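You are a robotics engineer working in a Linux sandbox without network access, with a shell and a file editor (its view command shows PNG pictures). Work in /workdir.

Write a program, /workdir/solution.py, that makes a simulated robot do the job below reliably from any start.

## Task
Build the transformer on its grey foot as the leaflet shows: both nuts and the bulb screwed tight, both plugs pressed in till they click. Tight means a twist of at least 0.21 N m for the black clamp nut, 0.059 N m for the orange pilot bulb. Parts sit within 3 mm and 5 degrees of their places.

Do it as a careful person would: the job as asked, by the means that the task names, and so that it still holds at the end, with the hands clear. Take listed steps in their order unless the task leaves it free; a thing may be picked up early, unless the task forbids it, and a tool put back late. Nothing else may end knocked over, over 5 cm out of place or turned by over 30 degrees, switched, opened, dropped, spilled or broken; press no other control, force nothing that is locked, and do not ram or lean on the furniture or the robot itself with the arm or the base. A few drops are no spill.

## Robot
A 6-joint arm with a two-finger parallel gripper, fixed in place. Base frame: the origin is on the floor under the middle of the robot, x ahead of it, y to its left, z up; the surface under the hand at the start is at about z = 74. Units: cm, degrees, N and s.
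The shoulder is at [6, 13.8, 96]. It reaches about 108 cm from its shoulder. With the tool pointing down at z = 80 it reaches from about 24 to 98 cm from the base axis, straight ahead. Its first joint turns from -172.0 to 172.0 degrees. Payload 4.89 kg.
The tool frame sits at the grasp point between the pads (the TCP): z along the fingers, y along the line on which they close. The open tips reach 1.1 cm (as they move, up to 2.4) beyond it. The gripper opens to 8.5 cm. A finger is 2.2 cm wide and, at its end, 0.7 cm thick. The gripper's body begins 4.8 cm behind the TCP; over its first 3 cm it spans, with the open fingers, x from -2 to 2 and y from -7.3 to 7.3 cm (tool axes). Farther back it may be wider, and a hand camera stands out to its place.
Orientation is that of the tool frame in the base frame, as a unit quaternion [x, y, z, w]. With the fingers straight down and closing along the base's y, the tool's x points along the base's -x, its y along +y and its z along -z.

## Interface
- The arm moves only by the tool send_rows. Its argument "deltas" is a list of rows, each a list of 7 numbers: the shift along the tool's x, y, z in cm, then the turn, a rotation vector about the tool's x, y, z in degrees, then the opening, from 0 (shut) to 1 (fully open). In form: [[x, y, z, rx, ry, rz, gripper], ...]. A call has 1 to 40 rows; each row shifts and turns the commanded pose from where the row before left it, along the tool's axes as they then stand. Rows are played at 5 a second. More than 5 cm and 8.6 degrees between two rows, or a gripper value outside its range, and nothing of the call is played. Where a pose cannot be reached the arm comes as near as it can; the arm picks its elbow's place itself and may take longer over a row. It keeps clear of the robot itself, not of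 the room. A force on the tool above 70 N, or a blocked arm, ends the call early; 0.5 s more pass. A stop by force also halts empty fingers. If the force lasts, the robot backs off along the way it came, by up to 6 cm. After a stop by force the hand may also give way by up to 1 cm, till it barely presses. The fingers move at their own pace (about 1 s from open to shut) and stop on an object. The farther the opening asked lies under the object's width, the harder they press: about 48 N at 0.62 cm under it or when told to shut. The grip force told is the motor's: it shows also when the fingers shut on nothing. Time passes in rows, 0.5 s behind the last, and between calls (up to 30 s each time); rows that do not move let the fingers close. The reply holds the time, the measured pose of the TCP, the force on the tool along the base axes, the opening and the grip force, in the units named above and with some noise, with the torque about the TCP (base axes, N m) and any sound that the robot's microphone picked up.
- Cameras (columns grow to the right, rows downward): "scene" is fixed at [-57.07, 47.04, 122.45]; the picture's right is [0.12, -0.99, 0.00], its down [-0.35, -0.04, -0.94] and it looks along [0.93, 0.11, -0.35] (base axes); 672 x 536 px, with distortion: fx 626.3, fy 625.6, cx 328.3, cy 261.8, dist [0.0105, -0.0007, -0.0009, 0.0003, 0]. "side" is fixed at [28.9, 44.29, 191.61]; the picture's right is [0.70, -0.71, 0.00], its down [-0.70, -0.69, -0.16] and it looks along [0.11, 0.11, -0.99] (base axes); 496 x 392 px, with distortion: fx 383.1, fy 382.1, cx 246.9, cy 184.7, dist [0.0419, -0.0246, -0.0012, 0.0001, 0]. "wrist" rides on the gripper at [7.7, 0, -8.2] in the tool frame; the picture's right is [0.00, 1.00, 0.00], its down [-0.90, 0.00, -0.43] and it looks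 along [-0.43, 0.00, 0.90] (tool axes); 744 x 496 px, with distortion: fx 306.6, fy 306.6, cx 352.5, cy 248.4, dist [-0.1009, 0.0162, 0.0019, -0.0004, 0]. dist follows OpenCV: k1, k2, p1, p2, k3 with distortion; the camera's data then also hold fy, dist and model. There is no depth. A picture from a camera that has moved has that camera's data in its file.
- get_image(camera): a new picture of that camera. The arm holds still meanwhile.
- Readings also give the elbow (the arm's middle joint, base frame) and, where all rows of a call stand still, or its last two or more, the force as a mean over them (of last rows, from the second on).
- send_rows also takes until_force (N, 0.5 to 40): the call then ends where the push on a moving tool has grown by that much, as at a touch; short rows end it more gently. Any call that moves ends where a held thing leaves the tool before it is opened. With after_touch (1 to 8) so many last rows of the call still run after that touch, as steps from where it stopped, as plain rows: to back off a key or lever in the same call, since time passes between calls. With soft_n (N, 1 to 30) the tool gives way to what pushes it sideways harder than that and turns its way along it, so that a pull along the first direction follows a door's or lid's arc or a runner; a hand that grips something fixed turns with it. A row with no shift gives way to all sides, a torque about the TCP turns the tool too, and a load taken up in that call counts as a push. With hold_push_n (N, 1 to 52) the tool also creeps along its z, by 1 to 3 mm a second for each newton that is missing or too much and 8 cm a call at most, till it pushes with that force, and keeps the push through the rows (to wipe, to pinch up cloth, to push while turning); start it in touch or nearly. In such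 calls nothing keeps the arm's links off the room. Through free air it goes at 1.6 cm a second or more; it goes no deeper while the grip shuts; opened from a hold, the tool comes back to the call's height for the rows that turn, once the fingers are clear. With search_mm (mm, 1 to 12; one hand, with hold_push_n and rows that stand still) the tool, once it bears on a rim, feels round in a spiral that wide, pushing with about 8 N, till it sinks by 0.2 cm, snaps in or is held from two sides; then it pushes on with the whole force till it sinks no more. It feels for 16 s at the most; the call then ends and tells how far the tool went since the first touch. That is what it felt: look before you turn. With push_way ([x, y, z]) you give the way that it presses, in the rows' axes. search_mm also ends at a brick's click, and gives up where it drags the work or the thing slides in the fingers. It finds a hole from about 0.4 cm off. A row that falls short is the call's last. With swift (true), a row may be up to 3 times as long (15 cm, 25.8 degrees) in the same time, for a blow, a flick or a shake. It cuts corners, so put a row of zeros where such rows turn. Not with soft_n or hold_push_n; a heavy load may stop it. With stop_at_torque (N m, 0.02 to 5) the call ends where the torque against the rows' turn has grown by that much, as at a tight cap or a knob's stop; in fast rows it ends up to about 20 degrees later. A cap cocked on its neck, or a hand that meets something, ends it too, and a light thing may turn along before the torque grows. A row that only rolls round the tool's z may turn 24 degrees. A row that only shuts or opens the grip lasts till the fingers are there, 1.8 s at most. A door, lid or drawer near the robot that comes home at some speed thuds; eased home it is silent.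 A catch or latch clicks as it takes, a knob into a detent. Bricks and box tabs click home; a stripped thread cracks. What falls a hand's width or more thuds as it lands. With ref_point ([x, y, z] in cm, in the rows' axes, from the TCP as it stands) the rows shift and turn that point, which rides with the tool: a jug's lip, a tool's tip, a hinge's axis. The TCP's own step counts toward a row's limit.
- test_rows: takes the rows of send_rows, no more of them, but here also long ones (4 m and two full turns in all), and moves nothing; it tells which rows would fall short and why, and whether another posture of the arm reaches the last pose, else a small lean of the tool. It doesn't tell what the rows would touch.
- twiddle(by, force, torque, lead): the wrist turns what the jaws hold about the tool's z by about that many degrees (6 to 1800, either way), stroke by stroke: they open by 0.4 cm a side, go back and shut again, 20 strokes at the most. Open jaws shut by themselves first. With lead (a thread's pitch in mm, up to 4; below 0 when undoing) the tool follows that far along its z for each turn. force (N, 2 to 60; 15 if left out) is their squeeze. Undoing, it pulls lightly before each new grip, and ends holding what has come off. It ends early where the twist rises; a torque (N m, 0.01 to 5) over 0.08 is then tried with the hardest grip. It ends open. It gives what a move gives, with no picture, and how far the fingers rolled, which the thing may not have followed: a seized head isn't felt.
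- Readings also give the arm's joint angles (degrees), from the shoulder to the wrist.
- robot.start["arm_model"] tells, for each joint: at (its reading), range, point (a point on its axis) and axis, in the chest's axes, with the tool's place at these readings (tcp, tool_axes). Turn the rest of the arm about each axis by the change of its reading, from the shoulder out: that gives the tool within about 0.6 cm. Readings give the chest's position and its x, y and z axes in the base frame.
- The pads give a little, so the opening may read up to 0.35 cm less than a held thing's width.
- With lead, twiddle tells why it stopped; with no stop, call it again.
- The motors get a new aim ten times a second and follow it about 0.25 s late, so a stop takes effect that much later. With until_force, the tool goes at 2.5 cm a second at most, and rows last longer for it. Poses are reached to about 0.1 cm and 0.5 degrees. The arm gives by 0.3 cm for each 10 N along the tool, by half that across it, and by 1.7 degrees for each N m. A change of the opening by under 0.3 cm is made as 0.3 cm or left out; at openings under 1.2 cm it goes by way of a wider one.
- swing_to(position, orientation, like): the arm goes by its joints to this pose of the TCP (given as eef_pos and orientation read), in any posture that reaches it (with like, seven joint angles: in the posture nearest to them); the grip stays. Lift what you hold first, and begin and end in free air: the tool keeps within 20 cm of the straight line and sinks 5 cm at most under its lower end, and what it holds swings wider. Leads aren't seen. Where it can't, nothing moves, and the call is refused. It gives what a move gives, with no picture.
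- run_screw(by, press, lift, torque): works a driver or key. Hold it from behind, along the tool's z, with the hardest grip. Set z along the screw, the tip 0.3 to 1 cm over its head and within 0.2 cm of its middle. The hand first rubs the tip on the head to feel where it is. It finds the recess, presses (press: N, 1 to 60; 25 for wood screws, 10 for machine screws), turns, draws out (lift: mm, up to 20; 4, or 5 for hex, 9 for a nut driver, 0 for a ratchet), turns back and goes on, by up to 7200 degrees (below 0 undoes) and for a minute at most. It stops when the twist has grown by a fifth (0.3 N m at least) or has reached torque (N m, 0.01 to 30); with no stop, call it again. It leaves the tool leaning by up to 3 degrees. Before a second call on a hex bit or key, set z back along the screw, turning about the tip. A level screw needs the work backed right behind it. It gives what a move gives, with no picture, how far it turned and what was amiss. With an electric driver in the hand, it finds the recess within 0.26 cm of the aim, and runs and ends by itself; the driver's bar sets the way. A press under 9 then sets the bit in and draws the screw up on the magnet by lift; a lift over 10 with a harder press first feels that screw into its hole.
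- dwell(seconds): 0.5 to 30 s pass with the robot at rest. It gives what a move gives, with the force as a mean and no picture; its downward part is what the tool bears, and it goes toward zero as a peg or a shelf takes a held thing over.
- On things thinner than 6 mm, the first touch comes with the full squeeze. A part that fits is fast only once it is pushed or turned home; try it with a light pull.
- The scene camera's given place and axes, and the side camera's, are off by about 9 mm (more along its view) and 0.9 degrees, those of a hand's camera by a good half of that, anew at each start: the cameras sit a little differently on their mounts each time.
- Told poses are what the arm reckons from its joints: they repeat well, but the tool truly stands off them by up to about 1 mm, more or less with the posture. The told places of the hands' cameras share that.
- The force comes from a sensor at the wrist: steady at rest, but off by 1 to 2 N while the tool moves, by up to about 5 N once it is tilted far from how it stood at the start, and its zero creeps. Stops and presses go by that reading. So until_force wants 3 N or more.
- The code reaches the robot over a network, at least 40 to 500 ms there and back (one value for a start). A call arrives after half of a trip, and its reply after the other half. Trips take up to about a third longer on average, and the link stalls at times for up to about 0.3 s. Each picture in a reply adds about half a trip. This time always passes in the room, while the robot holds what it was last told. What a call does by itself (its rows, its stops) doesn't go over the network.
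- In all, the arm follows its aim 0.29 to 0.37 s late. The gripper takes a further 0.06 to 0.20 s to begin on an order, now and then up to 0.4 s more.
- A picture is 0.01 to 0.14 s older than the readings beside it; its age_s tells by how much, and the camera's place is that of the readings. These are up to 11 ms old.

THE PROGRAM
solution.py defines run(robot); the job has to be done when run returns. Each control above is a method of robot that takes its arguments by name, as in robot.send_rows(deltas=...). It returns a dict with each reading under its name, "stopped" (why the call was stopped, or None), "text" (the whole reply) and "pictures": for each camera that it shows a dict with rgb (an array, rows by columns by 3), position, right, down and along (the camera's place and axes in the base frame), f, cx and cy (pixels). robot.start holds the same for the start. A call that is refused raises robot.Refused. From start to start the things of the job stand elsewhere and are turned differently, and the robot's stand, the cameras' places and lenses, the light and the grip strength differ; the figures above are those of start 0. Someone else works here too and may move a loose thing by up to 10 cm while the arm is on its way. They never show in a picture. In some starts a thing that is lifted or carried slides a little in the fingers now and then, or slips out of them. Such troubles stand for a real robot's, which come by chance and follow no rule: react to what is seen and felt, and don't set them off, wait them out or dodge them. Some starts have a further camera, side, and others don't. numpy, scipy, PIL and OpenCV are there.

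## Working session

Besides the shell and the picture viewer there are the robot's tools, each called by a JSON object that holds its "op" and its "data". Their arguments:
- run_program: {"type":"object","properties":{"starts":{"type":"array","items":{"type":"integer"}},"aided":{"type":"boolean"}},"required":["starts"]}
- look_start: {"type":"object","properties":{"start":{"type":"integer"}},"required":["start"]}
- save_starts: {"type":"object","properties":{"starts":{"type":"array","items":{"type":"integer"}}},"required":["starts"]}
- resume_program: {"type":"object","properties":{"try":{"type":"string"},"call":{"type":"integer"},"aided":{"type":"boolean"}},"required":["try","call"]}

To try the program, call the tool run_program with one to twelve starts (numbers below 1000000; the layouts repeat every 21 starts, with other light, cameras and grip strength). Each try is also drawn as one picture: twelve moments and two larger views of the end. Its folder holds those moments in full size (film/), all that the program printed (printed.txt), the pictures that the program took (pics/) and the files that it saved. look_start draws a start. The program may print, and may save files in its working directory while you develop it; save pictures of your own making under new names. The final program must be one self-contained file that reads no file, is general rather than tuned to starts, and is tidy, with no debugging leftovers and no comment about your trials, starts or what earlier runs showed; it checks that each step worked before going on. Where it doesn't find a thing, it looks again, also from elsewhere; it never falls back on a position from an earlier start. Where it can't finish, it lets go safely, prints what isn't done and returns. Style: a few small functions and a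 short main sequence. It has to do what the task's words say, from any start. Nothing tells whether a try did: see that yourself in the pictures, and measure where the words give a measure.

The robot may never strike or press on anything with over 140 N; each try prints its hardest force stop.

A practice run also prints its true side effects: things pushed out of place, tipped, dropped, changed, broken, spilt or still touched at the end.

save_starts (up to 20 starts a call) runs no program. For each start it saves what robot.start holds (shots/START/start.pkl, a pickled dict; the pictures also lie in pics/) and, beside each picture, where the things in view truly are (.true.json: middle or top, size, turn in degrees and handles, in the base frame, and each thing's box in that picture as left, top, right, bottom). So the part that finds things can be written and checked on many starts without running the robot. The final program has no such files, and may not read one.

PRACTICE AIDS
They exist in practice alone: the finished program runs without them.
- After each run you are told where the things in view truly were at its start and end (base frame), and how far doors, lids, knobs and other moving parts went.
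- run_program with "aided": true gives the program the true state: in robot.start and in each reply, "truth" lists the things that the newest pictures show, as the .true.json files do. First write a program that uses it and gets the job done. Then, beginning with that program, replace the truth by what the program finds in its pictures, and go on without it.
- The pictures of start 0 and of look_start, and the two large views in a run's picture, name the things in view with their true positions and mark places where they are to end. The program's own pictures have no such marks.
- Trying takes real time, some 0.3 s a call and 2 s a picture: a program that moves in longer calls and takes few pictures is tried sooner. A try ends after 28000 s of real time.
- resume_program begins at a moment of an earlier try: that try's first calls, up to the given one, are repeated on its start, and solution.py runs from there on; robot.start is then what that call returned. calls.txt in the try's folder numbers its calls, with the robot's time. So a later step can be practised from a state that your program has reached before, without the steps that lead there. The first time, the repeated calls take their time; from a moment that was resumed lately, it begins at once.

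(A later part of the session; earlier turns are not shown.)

```bash
cd /workdir; cat src/e_arm.py src/f_world.py
```

```text
from d_fit import *

# ---------------------------------------------------------------- the arm

SHOULDER = np.array([6.0, 0.0, 96.0])
UPPER_ARM, FOREARM, WRIST = 42.5, 39.2, (13.35, 10.0, 24.2)
LOWEST, HIGHEST = np.array([[-100, -90, 12, -60, 15, -168], [118, 105, 156, 265, 165, 168]])
OPEN = 8.52


def upright_plane(q1):
    """Directions along and across the plane in which the arm works."""
    c, s, o = np.cos(q1), np.sin(q1), np.zeros_like(q1)
    return np.concatenate([c, s, o], -1), np.concatenate([-s, c, o], -1)


def joints_for(tools):
    """Joint angles for tool poses; the elbow reads 0 where the arm is too short."""
    x, z, wrist = tools[..., :3, 0], tools[..., :3, 2], tools[..., :3, 3] - WRIST[2] * tools[..., :3, 2] - SHOULDER
    east, north = wrist[..., :1], wrist[..., 1:2]
    q1 = np.arctan2(north, east) - np.arcsin(np.minimum(WRIST[0] / np.hypot(east, north), 1))
    ahead, across = upright_plane(q1)
    link = unit(np.cross(z, across))
    far, high = (dot(wrist - WRIST[1] * link, axis) for axis in (ahead, UP))
    q3 = np.arccos(np.clip((far ** 2 + high ** 2 - UPPER_ARM ** 2 - FOREARM ** 2) / (2 * UPPER_ARM * FOREARM), -1, 1))
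    q2 = np.arctan2(far, high) - np.arctan2(FOREARM * np.sin(q3), UPPER_ARM + FOREARM * np.cos(q3))
    q4 = q2 + q3 + np.arctan2(dot(link, UP), dot(link, ahead))
    q6 = np.arctan2(dot(x, np.cross(link, z)), -dot(x, link))
    return np.degrees(np.concatenate([q1, q2, q3, q4, np.arccos(np.clip(dot(z, across), -1, 1)), q6], -1))


def posture(joints):
    """Tool poses for rows of joint angles, and the middles of balls that cover the arm."""
    q1, q2, q3, q4, q5, q6 = np.radians(joints).T[..., None]
    ahead, across = upright_plane(q1)
    elbow = SHOULDER + UPPER_ARM * (np.sin(q2) * ahead + np.cos(q2) * UP)
    end = elbow + FOREARM * (np.sin(q2 + q3) * ahead + np.cos(q2 + q3) * UP)
    link = np.cos(q4 - q2 - q3) * ahead + np.sin(q4 - q2 - q3) * UP
    wrist = end + WRIST[0] * across + WRIST[1] * link
    z = np.cos(q5) * across + np.sin(q5) * np.cross(across, link)
    x = np.sin(q6) * np.cross(link, z) - np.cos(q6) * link
    tools = np.tile(np.eye(4), (len(x), 1, 1))
    tools[:, :3] = np.stack([x, np.cross(z, x), z, wrist + WRIST[2] * z], -1)
    balls = [elbow + 13 * across, *(elbow + (end - elbow) * share for share in np.linspace(0, 1, 7)),
             end + 7 * across, end + WRIST[0] * across, wrist, wrist - 3 * z]
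    return tools, np.stack(balls, 1)


def allowed(joints):
    """Within the joints' ranges and clear of the robot's own mast."""
    return ((joints > LOWEST) & (joints < HIGHEST)).all(-1) & (joints[..., 1] > -5 - 0.27 * (102 - joints[..., 0]))


def sweep(a, b):
    """Joint angles in small steps from a to b."""
    return np.linspace(a, b, 2 + int(np.max(np.abs(b - a) / (2, 2, 3, 4, 4, 8))))


class Arm:
    def __init__(self, robot):
        self.robot, self.reading, self.opening = robot, robot.start, OPEN
        self.error, self.mounts = np.eye(4), []

    @property
    def told(self):
        return pose(self.reading["eef_pos"], Rotation.from_quat(self.reading["orientation"]).as_matrix())

    @property
    def pose(self):
        return self.told @ self.error

    def picture(self):
        """A picture of the hand's camera. From here on the tool's pose is reckoned so that it agrees with the camera's."""
        picture = self.robot.get_image(camera="wrist")["pictures"]["wrist"]
        self.mounts.append(inv(self.told) @ camera_pose(picture))
        self.error = self.mounts[-1] @ inv(np.mean(self.mounts[:20], axis=0))
        return picture

    @property
    def width(self):
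        return self.reading["gripper_width"]

    def call(self, control, **arguments):
        self.reading = getattr(self.robot, control)(**arguments)
        return self.reading

    def rows(self, start, poses, pace=1.0):
        """Rows through the poses; at pace 1 they are as long as the robot takes them."""
        poses = [start, *poses]
        lengths = [np.max(np.divide(gap(a, b), (4.6 * pace, 8 * pace))) + 1e-6 for a, b in zip(poses, poses[1:])]
        marks = np.cumsum([0, *lengths])
        places = np.interp(np.linspace(0, marks[-1], int(marks[-1]) + 2), marks, range(len(poses)))
        path = [blend(poses[int(p)], poses[min(int(p) + 1, len(poses) - 1)], p % 1) for p in places]
        return [[*(inv(a) @ b)[:3, 3], *turn_between(a, b)] for a, b in zip(path, path[1:])]

    def play(self, rows, **options):
        """Sends rows; tells whether all of them ran."""
        for i in range(0, len(rows), 40):
            deltas = [[*map(float, row), float(np.clip(self.opening / OPEN, 0, 1))] for row in rows[i:i + 40]]
            reading = self.call("send_rows", deltas=deltas, **options)
            if reading["stopped"] or any(key.startswith("out of reach") for key in reading):
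                return False
        return True

    def move(self, *poses, pace=1.0, rest=1, **options):
        return self.play(self.rows(self.pose, poses, pace) + [[0] * 6] * rest, **options)

    def go(self, *poses, **options):
        if not self.move(*poses, **options):
            raise Trouble(f"the arm stopped on its way: {self.reading['stopped'] or 'out of reach'}")

    def set_fingers(self, opening):
        self.opening = opening
        self.play([[0] * 6] * 2)
from e_arm import *

# ---------------------------------------------------------------- free space and plans

ROOM = Body([block((-150, 150), (12, 30), (0, 120)), block((64.5, 90), (-120, 30), (0, 120)),
             block((-150, 150), (-25.5, 30), (63.5, 120)), block((-150, 150), (9, 30), (50, 120)),
             np.array([(x, y, z) for x in (-21, 21) for y, z in ((-9.65, 0), (4.4, 26.5), (9.7, 0))])])
APPROACH = 5.0


@lru_cache(None)
def hand_points(width):
    """Points on the hand at this opening, each with the room it needs."""
    points = []
    for i, corners in enumerate(hand_solids(width)):
        hull, (step, room) = ConvexHull(corners), ((0.8, 0.12), (1.3, 0.35), (1.9, 0.8))[(i > 1) + (i > 7)]
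        points += [(*p, room) for p, _ in Shape.hull_skin(hull, step)] + [(*p, room) for p in corners[hull.vertices]]
        if i < 2:
            points += [(*e[0], room) for e in Shape.hull_edges(hull, 0.5)]
    return np.array(points)


def load_points(thing, grasp):
    """Points on a held thing, in the tool's axes, each with the room it needs."""
    points = apply(inv(grasp), np.vstack([thing.shape.corners[::4], thing.shape.edge[::6]]))
    return np.c_[points, np.full(len(points), 0.2)]


def lowest(tools, points):
    return (tools[:, 2, :3] @ points[:, :3].T - points[:, 3]).min(1) + tools[:, 2, 3]


def room_at(places, needs, obstacles):
    spare = np.minimum(places[..., 2] - BENCH - needs, 2)
    needs = np.broadcast_to(needs, spare.shape)
    for body, T in obstacles:
        local = apply(inv(T), places)
        near = (np.abs(local - body.middle) < body.half + 2 + needs[..., None]).all(-1)
        if near.any():
            spare[near] = np.minimum(spare[near], body.distance(local[near]) - needs[near])
    return spare.min(-1)


def room_for(tools, points, obstacles):
    """The room to spare, up to 2 cm, for the arm and the points that ride with the tool; below 0 out of reach."""
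    joints = joints_for(tools)
    spare = np.full(len(tools), -1.0)
    able = allowed(joints)
    if able.any():
        places = points[:, :3] @ tools[able, :3, :3].transpose(0, 2, 1) + tools[able, None, :3, 3]
        spare[able] = np.minimum(room_at(places, points[:, 3], obstacles), room_at(posture(joints[able])[1], 6.5, obstacles))
    return spare


def route(start, goal, points, obstacles, floor):
    """Poses of a short free way that keeps above the floor except at its ends; None if there is none."""
    ends = joints_for(np.array([start, goal]))
    steps = [*itertools.product((3, 6, 10, 15, 21), (0,), (0,)), *itertools.product((8, 16), (14,), (-50, 0, 50))]
    above = [moved(T, UP * rise - heading(bearing(T[:3, 3]) + way) * pull) for T in (start, goal) for rise, pull, way in steps]
    upright = [(q1, q2, q3, q2 + q3, 90, q6) for q1, *_, q6 in ends for q2, q3 in ((-2, 108), (-4, 122), (12, 104))]
    stops = np.vstack([joints_for(np.array(above)), upright])
    stops = np.vstack([ends, stops[room_for(posture(stops)[0], points, obstacles) > 0.5]])
    places = posture(stops)[0][:, :3, 3]
    costs = (np.abs(stops[:, None] - stops) / (4, 5, 8, 8, 8, 8)).max(-1) + np.linalg.norm(places[:, None] - places, axis=2) / 5 + 1
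    at_ends = np.clip(room_for(np.array([start, goal]), points, obstacles), -0.9, 0.6)

    @lru_cache(None)
    def leg(i, j):
        tools = posture(sweep(stops[i], stops[j]))[0][1:]
        away = tools[:, None, :3, 3] - places[:2]
        needed = np.minimum((at_ends - 0.05 + 0.2 * np.linalg.norm(away, axis=2)).min(1), 1.5)
        low = (lowest(tools, points) < floor) & (np.linalg.norm(away[..., :2], axis=2).min(1) > 5)
        return None if low.any() or (room_for(tools, points, obstacles) < needed).any() else tools

    while True:
        before, way = dijkstra(costs, indices=0, return_predecessors=True)[1], [1]
        if before[1] < 0:
            return None
        while way[0]:
            way.insert(0, before[way[0]])
        blocked = next((pair for pair in zip(way, way[1:]) if leg(*pair) is None), None)
        if blocked is None:
            return [T for pair in zip(way, way[1:]) for T in leg(*pair)][:-1] + [goal]
        costs[blocked] = 0


@dataclass(eq=False)
class Grasp:
    pose: np.ndarray        # of the tool, in the thing's axes
    width: float
    opening: float
    cost: float


@lru_cache(None)
def grasps(thing):
    """All ways to hold a thing: from any side of a grip, deep or shallow, the fingers opened wide or barely."""
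    bites = [(1.1, 0, 0), (0.7, 0, 0.1), (0.4, 0, 0.5), (0, 0, 1.5)]
    bites += [(bite, side * (1.1 - bite), cost) for bite, cost in ((0.55, 0.7), (0.35, 1.4)) for side in (1, -1)]
    found = []
    for (point, closing, width), angle, side in itertools.product(thing.grips, np.arange(0, 360, 7.5), (1, -1)):
        axes = np.c_[np.cross(side * closing, UP), side * closing, UP] @ turn(y=angle)[:3, :3]
        for (bite, aside, cost), (spare, risk) in itertools.product(bites, ((1.6, 0), (0.7, 1))):
            tool = pose(point, axes) @ shift(aside, 0, bite - 1.1 - 0.94 * finger_drop(width))
            points = hand_points(width + spare)
            if (thing.shape.distance(apply(tool, points[:, :3])) > points[:, 3]).all():
                found.append(Grasp(tool, width, width + spare, cost + risk + abs(point[0]) / 10))
    return found


def holds(grasp, places, lean):
    """(cost, index) of the places at which the arm reaches a thing by this grasp within the lean, cheapest first."""
    tools = places @ grasp.pose
    leans = slant(-tools[:, :3, 2])
    if leans.min() > lean:
        return []
    joints = joints_for(tools)
    able = (leans <= lean) & allowed(joints) & (lowest(tools, hand_points(grasp.width)) > BENCH)
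    costs = (leans / 45) ** 2 + (joints[:, 5] / 250) ** 2 + (slant(tools[:, :3, 1]) - 90) ** 2 / 400 + 8 / joints[:, 2].clip(1)
    return sorted((costs[i], i) for i in np.flatnonzero(able))


def plans(thing, starts, goals, lean, obstacles):
    """Ways to take a thing from one of the starts to one of the goals, best first: (grasp, start, goal)."""
    places = np.array([T @ twin for T in (*starts, *goals) for twin in thing.twins])
    count = len(thing.twins) * len(starts)

    @lru_cache(None)
    def free(grasp, i):
        tool = places[i] @ grasp.pose
        carrying = np.array([tool, moved(tool, UP * (APPROACH / 2 + thing.entry * (i >= count)))])
        nearing = np.array([tool @ shift(z=-back) for back in (0, 2, APPROACH)])
        return all(room_for(tools, hand_points(width), obstacles).min() >= 0
                   for tools, width in ((nearing, grasp.opening), (carrying, grasp.width)))

    queue = []
    for grasp in grasps(thing):
        picks = holds(grasp, places[:count], 62)
        puts = picks and [(2 * cost, count + i) for cost, i in holds(grasp, places[count:], lean)]
        if puts:
            heapq.heappush(queue, (grasp.cost + picks[0][0] + puts[0][0], id(grasp), grasp, picks, puts))
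    while queue:
        *_, grasp, picks, puts = heapq.heappop(queue)
        if not free(grasp, puts[0][1]):
            del puts[0]
        elif not free(grasp, picks[0][1]):
            del picks[0]
        else:
            yield grasp, places[picks.pop(0)[1]], places[puts[0][1]]
        if picks and puts:
            heapq.heappush(queue, (grasp.cost + picks[0][0] + puts[0][0], id(grasp), grasp, picks, puts))


def detour(thing, spot, goals, obstacles):
    """Ways to put a thing down on the spot so that it can go to a goal from there, or at least lies better."""
    lying = [[resting(thing, up, spot, yaw) for yaw in range(0, 360, 30)] for up in thing.rests]
    for places in lying:
        onward = {start.tobytes(): start for _, start, _ in itertools.islice(plans(thing, places, goals, thing.lean, obstacles), 40)}
        yield from itertools.islice(plans(thing, [thing.pose], [*onward.values()], 62, obstacles), 4) if onward else ()
    for places in lying:
        yield from itertools.islice(plans(thing, [thing.pose], places, 62, obstacles), 4)


def resting(thing, up, spot, yaw):
    """The pose of a thing that lies on a spot with this direction of it up."""
    T = turn(z=yaw) @ pose(axes=Rotation.align_vectors([UP], [up])[0].as_matrix())
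    middle, lowest = apply(T, thing.shape.middle), apply(T, thing.shape.corners)[:, 2].min()
    return moved(T, spot - np.r_[middle[:2], lowest])


def free_spot(obstacles, leaflet, near):
    """A bare place on the bench within easy reach."""
    spots = np.array([apply(leaflet, (x, y, 0)) for x in range(-44, 45, 2) for y in range(-52, -20, 2)])
    corners = [apply(T, body.skin)[:, :2] for body, T in obstacles[1:]]
    room = np.minimum(cKDTree(np.vstack(corners)).query(spots[:, :2])[0], 13)
    reach = np.linalg.norm(spots[:, :2] - SHOULDER[:2], axis=1)
    return spots[np.argmax(room - np.abs(reach - 56) / 5 - np.linalg.norm(spots - near, axis=1) / 25)]


def viewpoints(point, distance, here, earlier):
    """Tool poses from which the hand's camera sees a point; near ones with a fresh line of sight come first."""
    outward, sight = bearing(point - SHOULDER), np.array([-np.sin(np.radians(20)), 0, np.cos(np.radians(20))])
    leans = [(0, 0), (0, -20), *itertools.product((-45, 0, 45), (20, 40))]
    tools = np.array([pose(point) @ turn(z=outward + way) @ turn(y=180 - lean) @ turn(z=roll) @ pose(-MOUNT[:3, 3] - distance * sight)
                      for way, lean in leans for roll in range(0, 360, 30)])
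    lines = unit((tools @ MOUNT)[:, :3, 3] - point)
    costs = np.abs(joints_for(tools) - joints_for(here)).max(1) / 100 + (slant(lines) / 45) ** 2 + slant(-tools[:, :3, 2]) / 60
    for view in earlier:
        costs += 4 * np.clip(1 - np.linalg.norm(lines - unit(view.eye - point), axis=1) / 0.6, 0, 1)
    return tools[np.argsort(costs)]
```

```bash
cd /workdir; cat src/h_cell.py src/i_job.py; cat dev/devrun.py dev/cfg.py dev/lg.sh
```

```text
from g_find import *

# ---------------------------------------------------------------- moving and looking

CLEAREST = ["blue coil", "red coil", "plug", "bulb", "saddle", "nut", "bar", "holder", "core", "yoke"]


class Cell:
    """The robot and what it knows of the things around it."""

    def __init__(self, robot):
        self.arm = Arm(robot)
        self.foot, self.parts = make_kit()
        self.leaflet, *self.boards = make_furniture()
        self.fix = np.eye(4)        # how the hand's camera is off its told place
        self.held = self.in_hand = None

    def things(self, *skip):
        return [t for t in (self.foot, *self.parts, *self.boards) if t.pose is not None and t not in (self.held, *skip)]

    def obstacles(self, *skip):
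        room = [] if self.leaflet.pose is None else [(ROOM, self.leaflet.pose)]
        return room + [(t.shape, t.pose) for t in self.things(*skip)]

    def points(self, opening=None):
        """The points that ride with the tool."""
        hand = hand_points(round(opening or self.arm.width, 1))
        return np.vstack([hand, load_points(self.held, inv(self.in_hand))]) if self.held else hand

    def way_to(self, goal, opening=None):
        tallest = max([2 * p.shape.half[2] for p in self.parts if not p.built and p is not self.held], default=0)
        return route(self.arm.pose, goal, self.points(opening), self.obstacles(), BENCH + 1.5 + tallest)

    def travel(self, goal):
        way = self.way_to(goal)
        if way is None:
            raise Trouble("no free way")
        self.arm.go(*way, rest=2)

    def look(self):
        picture = self.arm.picture()
        return View(picture, self.arm.pose, self.arm.width, self.fix)

    def look_at(self, point, distance, earlier=(), target=None):
        """Takes a picture of a point, from another side than the earlier views."""
        for reach in (distance, distance + 7, distance + 16):
            tools = viewpoints(point, reach, self.arm.pose, earlier)
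            for tool in tools[room_for(tools, self.points(), self.obstacles()) > 1.5][:25]:
                eye = (tool @ MOUNT)[:3, 3]
                if not any(body.hides(apply(inv(T), [point + UP]), apply(inv(T), eye))[0] for body, T in self.obstacles(target)):
                    way = self.way_to(tool)
                    if way:
                        self.arm.go(*way, rest=2)
                        return self.look()
        raise Trouble("no place to look from")

    def clues(self, views, *skip):
        """What the views show besides the known things."""
        known = [(ROOM, self.leaflet.pose), *((t.shape, t.pose) for t in self.things(*skip, *self.boards))]
        ground = plane(self.leaflet.pose, range(-50, 60, 2), range(-54, 6, 2)).reshape(-1, 3)
        return [Clues(view, ground, known) for view in views], known

    def spot_furniture(self, views, ahead):
        """Places the boards, the leaflet behind them and the foot between them."""
        ground = np.array([apply(ahead, r * heading(b)) for r in range(45, 76, 2) for b in range(-45, 46, 2)])
        known = []

        def spot(thing, grid, least, **options):
            merit, T = find(thing, [Clues(view, ground, known) for view in views], grid, known, **options)
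            if merit < least:
                raise Trouble(f"the {thing.name} is not to be seen")
            known.append((thing.shape, T))
            return pose((*T[:2, 3], BENCH)) @ turn(z=bearing(T[:3, 0]))

        planks = [spot(board, plane(ahead, range(25, 110), range(-70, 70)), 0.25) for board in self.boards]
        left, right = sorted(planks, key=lambda T: -(inv(ahead) @ T)[1, 3])
        yaw = bearing(right[:3, 3] - left[:3, 3])
        between = pose((left[:3, 3] + right[:3, 3]) / 2) @ turn(z=yaw)
        for board, T in zip(self.boards, (left, right)):
            board.pose = T @ turn(z=180 * (T[:3, 0] @ between[:3, 0] < 0))
        self.leaflet.pose = spot(self.leaflet, plane(between, range(-10, 11), range(15, 36)), 0.06, yaws=(yaw - 15, yaw + 15))
        self.foot.pose = spot(self.foot, plane(between, range(-25, 26), range(-25, 20)), 0.2)

    def find_furniture(self):
        """Finds the leaflet, the foot and the boards; the foot also shows how the camera sits on the hand."""
        ahead = pose((*SHOULDER[:2], BENCH)) @ turn(z=work_bearing(self.arm.robot.start["pictures"]["scene"]))
        views = []
        for sides in ((28, 0, -28), (-45, -14, 14, 45)):
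            for side in sides:
                self.travel(ahead @ turn(z=side) @ shift(52, 0, 30) @ turn(y=160))
                views.append(self.look())
            try:
                self.spot_furniture(views, ahead)
                break
            except Trouble:
                if len(views) > 3:
                    raise
        close = []
        for distances in ((30, 30, 30, 22, 22), (36, 26, 26)):
            for distance in distances:
                close.append(self.look_at(self.foot.pose[:3, 3] + 4 * UP, distance, close[-3:], self.foot))
            self.foot.pose, share, fix = calibrate(self.foot, self.clues(close, self.foot)[0])
            self.fix = self.fix @ fix
            for view in views:
                view.pose = view.pose @ fix
            if share > 0.55:
                break
        else:
            raise Trouble("the views of the foot do not agree")
        views += close
        for thing in (self.leaflet, *self.boards):
            thing.pose = fit(thing.shape, thing.pose, views, (2, 2, 0.03, 0.1, 0.1, 3), self.obstacles(thing)[1:], (12, 8, 5, 3, 2))[0]
        return views

    def survey(self, wanted, views=()):
        """Looks over the whole bench for these loose parts."""
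        views = list(views)
        for x, y in ((-15, -45), (-45, -45), (-42, -15), (-15, -15), (15, -15), (42, -15), (45, -45), (15, -45)):
            try:
                views.append(self.look_at(apply(self.leaflet.pose, (x, y, 9)), 27, target=self.foot))
            except Trouble as trouble:
                print(f"No view of one place: {trouble}.")
        grid = plane(self.leaflet.pose, np.arange(-62, 63, 0.7), np.arange(-58, 10, 0.7))
        for thing in wanted:
            thing.pose = None
        for thing in sorted(wanted, key=lambda t: CLEAREST.index(t.name)):
            clues, known = self.clues(views)
            merit, T = find(thing, clues, grid, known)
            thing.pose = T if merit > 0.25 else None

    def close_ups(self, thing, farther=0):
        views = []
        for _ in range(2):
            views.append(self.look_at(apply(thing.pose, thing.shape.middle), 17 + thing.shape.radius + farther, views, thing))
        return views

    def refit(self, thing, views, spread=(0.3, 0.3, 0.3, 5, 5, 5)):
        """Corrects a thing's pose a little; gives the share of its edges that show there."""
        thing.pose, share, _ = fit(thing.shape, thing.pose, views, spread, self.obstacles(thing)[1:], (4, 3, 2, 1.5))
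        return share

    def locate(self, thing):
        """Finds a loose part anew from two sides, close up; gives the views."""
        for attempt in range(5):
            if thing.pose is None or attempt == 3:
                self.survey([p for p in self.parts if not p.built])
            if thing.pose is None:
                continue
            spot, views = apply(thing.pose, thing.shape.middle), self.close_ups(thing, 9 * (attempt == 1))
            if apply(thing.pose, thing.shape.corners)[:, 2].min() > BENCH + 1.6 and self.refit(thing, views) > 0.6:
                return views
            clues, known = self.clues(views, thing)
            merit, T = find(thing, clues, plane(pose((*spot[:2], BENCH)), *[np.arange(-16, 16, 0.5)] * 2), known, 2)
            print("locate", thing.name, round(merit, 2), T is not None and apply(T, thing.shape.middle) - spot)
            if merit > 0.3:
                thing.pose = T
                if np.linalg.norm(apply(T, thing.shape.middle) - spot) < 3:
                    return views
            elif attempt == 0:
                thing.pose = moved(thing.pose, UP * (BENCH + 1.5 - spot[2]))
        raise Trouble(f"the {thing.name} is not to be found")
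from h_cell import *

# ---------------------------------------------------------------- the steps of the job

STILL = [[0] * 6]


@dataclass
class Plan:
    grasp: Grasp
    start: np.ndarray
    goal: np.ndarray
    base: Thing             # what the thing is set into; None for the bare bench
    way: list               # to the start


def choose(cell, thing):
    """The best plan that the arm can carry out: straight to the seat, or else to where the thing can be gripped anew."""
    obstacles, board = cell.obstacles(thing), cell.boards[1]
    seat, stands = thing.base.pose @ thing.seat, [board.pose @ T for T in thing.stands]
    spot = free_spot(obstacles, cell.leaflet.pose, thing.pose[:3, 3])
    options = [(thing.base, plans(thing, [thing.pose], [seat], thing.lean, obstacles))]
    if stands and slant(thing.pose[:3, 2]) > 20:
        options += [(board, plans(thing, [thing.pose], stands, 62, obstacles))]
    for base, choices in (*options, (None, detour(thing, spot, [seat, *stands], obstacles))):
        for grasp, start, goal in itertools.islice(choices, 10):
            way = cell.way_to(start @ grasp.pose @ shift(z=-APPROACH), grasp.opening)
            if way:
                return Plan(grasp, start, goal, base, way)
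    raise Trouble(f"there is no way to take the {thing.name}")


def take(cell, thing, views, plan):
    """Grips a thing and lifts it."""
    arm, grasp = cell.arm, plan.grasp
    arm.set_fingers(grasp.opening)
    arm.go(*plan.way, rest=2)
    thing.pose, view = plan.start, cell.look()
    share = cell.refit(thing, [*views, view]), cell.refit(thing, [view], np.full(6, 1e-3))
    print("take", thing.name, "shift", np.array(gap(plan.start, thing.pose)), np.array(share), "lean", slant(-(plan.start @ grasp.pose)[:3, 2]).round(), "grasp", grasp.pose[:3, 3], grasp.pose[:3, 1], grasp.pose[:3, 2], round(grasp.opening, 1), plan.base and plan.base.name)
    if share[1] < 0.45 * share[0]:
        raise Trouble(f"the {thing.name} has moved")
    tool = thing.pose @ grasp.pose
    arm.go(tool @ shift(z=-3), rest=2)
    arm.go(tool, until_force=8, rest=2)
    arm.set_fingers(0)
    if abs(arm.width - grasp.width + 0.1) > 0.35:
        raise Trouble(f"the fingers missed the {thing.name}")
    cell.held, cell.in_hand = thing, inv(grasp.pose)
    arm.go(moved(arm.pose, UP * (4 + thing.entry * (thing.pose[2, 3] > BENCH + 1.6))), pace=0.3)


def sight_held(cell, view):
    """Measures how the held thing sits in the fingers, also after it has slid in them."""
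    thing, tool = cell.held, view.tool
    middle = shift(*apply(cell.in_hand, thing.shape.middle))

    def trial(x, z, angle):
        guess = tool @ middle @ shift(x, 0, z) @ turn(y=angle) @ inv(middle) @ cell.in_hand
        return fit(thing.shape, guess, [view], (0.1, 0.02, 0.1, 0.3, 2, 0.3), cell.obstacles()[1:], (6, 4, 3, 2, 1.5), tool[:3, :3])[:2]

    T, share = trial(0, 0, 0)
    if share < 0.65:
        slid = max((trial(*way) for way in itertools.product((-0.5, 0, 0.5), (-0.5, 0, 0.5), (-20, -8, 0, 8, 20))), key=lambda t: t[1])
        T, share = slid if slid[1] > share + 0.1 else (T, share)
    print("   held", (inv(tool) @ T)[:3, 3] - cell.in_hand[:3, 3], turn_between(np.eye(4), inv(tool) @ T @ inv(cell.in_hand)), round(share, 2))
    if share < 0.35 or cell.arm.width < 1:
        raise Trouble(f"the {thing.name} has slipped in the fingers")
    cell.in_hand = inv(tool) @ T


def sight_base(cell, base, view):
    """Measures where the thing under the held one stands; the foot is known better than one picture tells."""
    if base is not cell.foot:
        others = cell.obstacles(base)[1:] + [(cell.held.shape, view.tool @ cell.in_hand)]
        B, share, _ = fit(base.shape, base.pose, [view], (0.05, 0.05, 0.01, 0.05, 0.05, 1), others, (4, 3, 2, 1.5))
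        print("      base", B[:3, 3] - base.pose[:3, 3], turn_between(base.pose, B), round(share, 2))
        base.pose = B


def insert(cell, thing, plan):
    """Sets the held thing into its seat or stand, feeling for the opening where it meets a rim."""
    arm, base = cell.arm, plan.base
    on_base, rise = inv(base.pose) @ plan.goal, thing.rise * (base is thing.base)

    def tool(height):
        return moved(base.pose @ on_base, height * UP) @ inv(cell.in_hand)

    def height():
        return (arm.pose @ cell.in_hand)[2, 3] - (base.pose @ on_base)[2, 3] - rise

    cell.travel(tool(thing.entry + 2))
    for _ in range(3):
        for above in (0.8, 0.4):
            view = cell.look()
            sight_held(cell, view)
            sight_base(cell, base, view)
            if room_for(np.array([tool(rise), tool(thing.entry)]), hand_points(plan.grasp.width), cell.obstacles()).min() < -0.35:
                raise Trouble(f"the {thing.name} sits awry in the fingers")
            arm.go(tool(thing.entry + above), pace=0.3, rest=2)
        arm.move(tool(rise - 0.4), pace=0.05, until_force=7, rest=0)
        print("down to", height().round(2))
        if height() > 0.25 and thing.entry > 1:
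            arm.play(STILL * 3, hold_push_n=12, search_mm=3, push_way=[float(v) for v in -arm.pose[2, :3]])
            print("searched to", height().round(2))
        if height() < 0.35:
            return
        arm.go(moved(arm.pose, UP * (thing.entry + 1.8 - rise - height())), pace=0.2, rest=2)
    raise Trouble(f"the {thing.name} does not go in")


def put_down(cell, goal):
    """Lowers the held thing onto the bench."""
    tool = goal @ inv(cell.in_hand)
    cell.travel(moved(tool, 2.5 * UP))
    cell.arm.move(moved(tool, -UP), pace=0.08, until_force=5, rest=0)


def let_go(cell, opening):
    arm = cell.arm
    if cell.held:
        cell.held.pose, cell.held = arm.pose @ cell.in_hand, None
    arm.set_fingers(opening)
    arm.go(arm.pose @ shift(z=-APPROACH), pace=0.4, rest=2)


def place(cell, thing):
    """Brings a loose part into its seat, gripping it anew on the way where it has to."""
    for _ in range(4):
        views = cell.locate(thing)
        plan = choose(cell, thing)
        take(cell, thing, views, plan)
        if plan.base:
            insert(cell, thing, plan)
        else:
            put_down(cell, plan.goal)
        let_go(cell, plan.grasp.opening)
        if plan.base is thing.base:
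            return
    raise Trouble(f"the {thing.name} can't be gripped so that it goes in")


def stand_over(cell, thing, tips, opening):
    """Brings the upright hand over a thing's axis; gives the tool's pose with the finger tips at that height on it."""
    arm, top = cell.arm, apply(thing.pose, (0, 0, tips)) + UP * (1.1 + 0.94 * finger_drop(opening))
    tools = np.array([pose(top) @ turn(z=bearing(thing.pose[:3, 0]) + roll) @ turn(y=180) for roll in range(0, 360, 90)])
    tools = tools[np.argsort(np.abs(joints_for(tools)[:, 5]) / 180 - room_for(tools, hand_points(opening), cell.obstacles(thing)).clip(-9, 0.5) * 4)]
    arm.set_fingers(opening)
    cell.travel(tools[0] @ shift(z=-4))
    cell.look()
    arm.go(tools[0] @ shift(z=-2), rest=2)
    return tools[0]


def press(cell, plug):
    """Presses a plug home with the shut finger tips."""
    arm, tool = cell.arm, stand_over(cell, plug, plug.shape.corners[:, 2].max(), 0)
    arm.move(tool @ shift(z=0.5), pace=0.1, until_force=5, rest=0)
    arm.play(STILL * 15, hold_push_n=50)
    print("PRESSED", arm.reading["text"][-400:].replace("\n", " | "))
    arm.go(arm.pose @ shift(z=-APPROACH), pace=0.4, rest=2)


def screw(cell, thing):
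    """Turns a nut or the bulb down until the twist is reached."""
    arm, (middle, _, width) = cell.arm, thing.grips[0]
    arm.go(stand_over(cell, thing, middle[2] - 0.45, width + 1.2), until_force=8, rest=2)
    for _ in range(6):
        reading = arm.call("twiddle", by=1080, force=20, torque=thing.torque, lead=1.2)
        if reading["stopped"]:
            break
    let_go(cell, arm.width)
    if "torque asked" not in (reading["stopped"] or ""):
        raise Trouble(f"the {thing.name} did not come tight: {reading['stopped']}")


def sits(cell, thing, rise):
    """Whether two views show the thing in its seat, at most so much above it."""
    seat = thing.base.pose @ thing.seat
    views = [cell.look()]
    views.append(cell.look_at(apply(seat, thing.shape.middle), 17 + thing.shape.radius, views, thing))
    share = cell.refit(thing, views, (0.2, 0.2, 0.2, 2, 2, 3))
    thing.pose = min((thing.pose @ twin for twin in thing.twins), key=lambda T: gap(T, seat)[1])
    off = apply(thing.pose, thing.shape.middle) - apply(seat, thing.shape.middle)
    print("sits", thing.name, off @ seat[:3, :3], turn_between(seat, thing.pose), round(share, 2))
    angle = slant(thing.pose[:3, 2]) / 2 if thing.torque else gap(thing.pose, seat)[1]
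    return share > 0.4 and np.hypot(*off[:2]) < 0.22 + rise / 4 and off[2] < rise + 0.22 and angle < 4 + 4 * rise


def mount(cell, thing):
    """One step of the leaflet."""
    place(cell, thing)
    if not sits(cell, thing, thing.rise):
        raise Trouble(f"the {thing.name} does not sit in its place")
    if thing.rise:
        (screw if thing.torque else press)(cell, thing)
        thing.pose = moved(thing.pose, UP * ((thing.base.pose @ thing.seat)[2, 3] - thing.pose[2, 3]))
        if not sits(cell, thing, 0):
            raise Trouble(f"the {thing.name} is not home")
    thing.built = True
import sys,traceback; sys.path.insert(0,'/workdir/dev')
from logged import *
from i_job import *
def state(cell): return dict(fix=cell.fix,poses=[(t.pose,t.built) for t in (cell.foot,*cell.parts,cell.leaflet,*cell.boards)],in_hand=cell.in_hand,held=cell.held and cell.parts.index(cell.held),opening=cell.arm.opening,mounts=cell.arm.mounts[:20],error=cell.arm.error)
def restore(cell,S):
    cell.fix=S['fix']; cell.in_hand=S.get('in_hand'); cell.held=None if S.get('held') is None else cell.parts[S['held']]; cell.arm.opening=S.get('opening',8.5)
    cell.arm.mounts=list(S.get('mounts',[MOUNT]*20)); cell.arm.error=S.get('error',np.eye(4))
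    for t,(p,b) in zip((cell.foot,*cell.parts,cell.leaflet,*cell.boards),S['poses']): t.pose,t.built=p,b
def run(robot):
    import cfg
    robot=Logged(robot); cell=Cell(robot); states={}
    def mark(name): robot.tag=name; states[robot.n]=state(cell); print('==',name,robot.n)
    try:
        if robot.start['clock']>1:
            restore(cell,load(cfg.RESUME[0])['states'][cfg.RESUME[1]]); robot.n=cfg.RESUME[1]
        else: cell.survey(cell.parts,cell.find_furniture())
        cfg.job(cell,mark)
        mark('end')
    except Exception as e: traceback.print_exc(file=sys.stdout); print('!',repr(e))
    robot.save(states=states)
from i_job import *
RESUME=('014_start18',249)
def job(cell,mark):
    n1,n2,plug,holder,bulb=cell.parts[6:]
    press(cell,plug); plug.pose=plug.base.pose@plug.seat; sits(cell,plug,0)
    for p in cell.parts:
        if not p.built: mark(p.name); mount(cell,p)
#!/bin/bash
# lg.sh run from [to]: the log without pictures and plain moves
f=$(ls -d /workdir/runs/$1*/log.txt | tail -1)
sed -n "/$2/,${3:+/}${3:-\$}${3:+/}p" $f | grep -v ' pic ' | grep -vE "^  #[0-9]+ [0-9]+s [0-9]+  p=[^{]*/[0-9]+  $" | sed 's/np.float64//g' | cut -c1-${W:-230}
```

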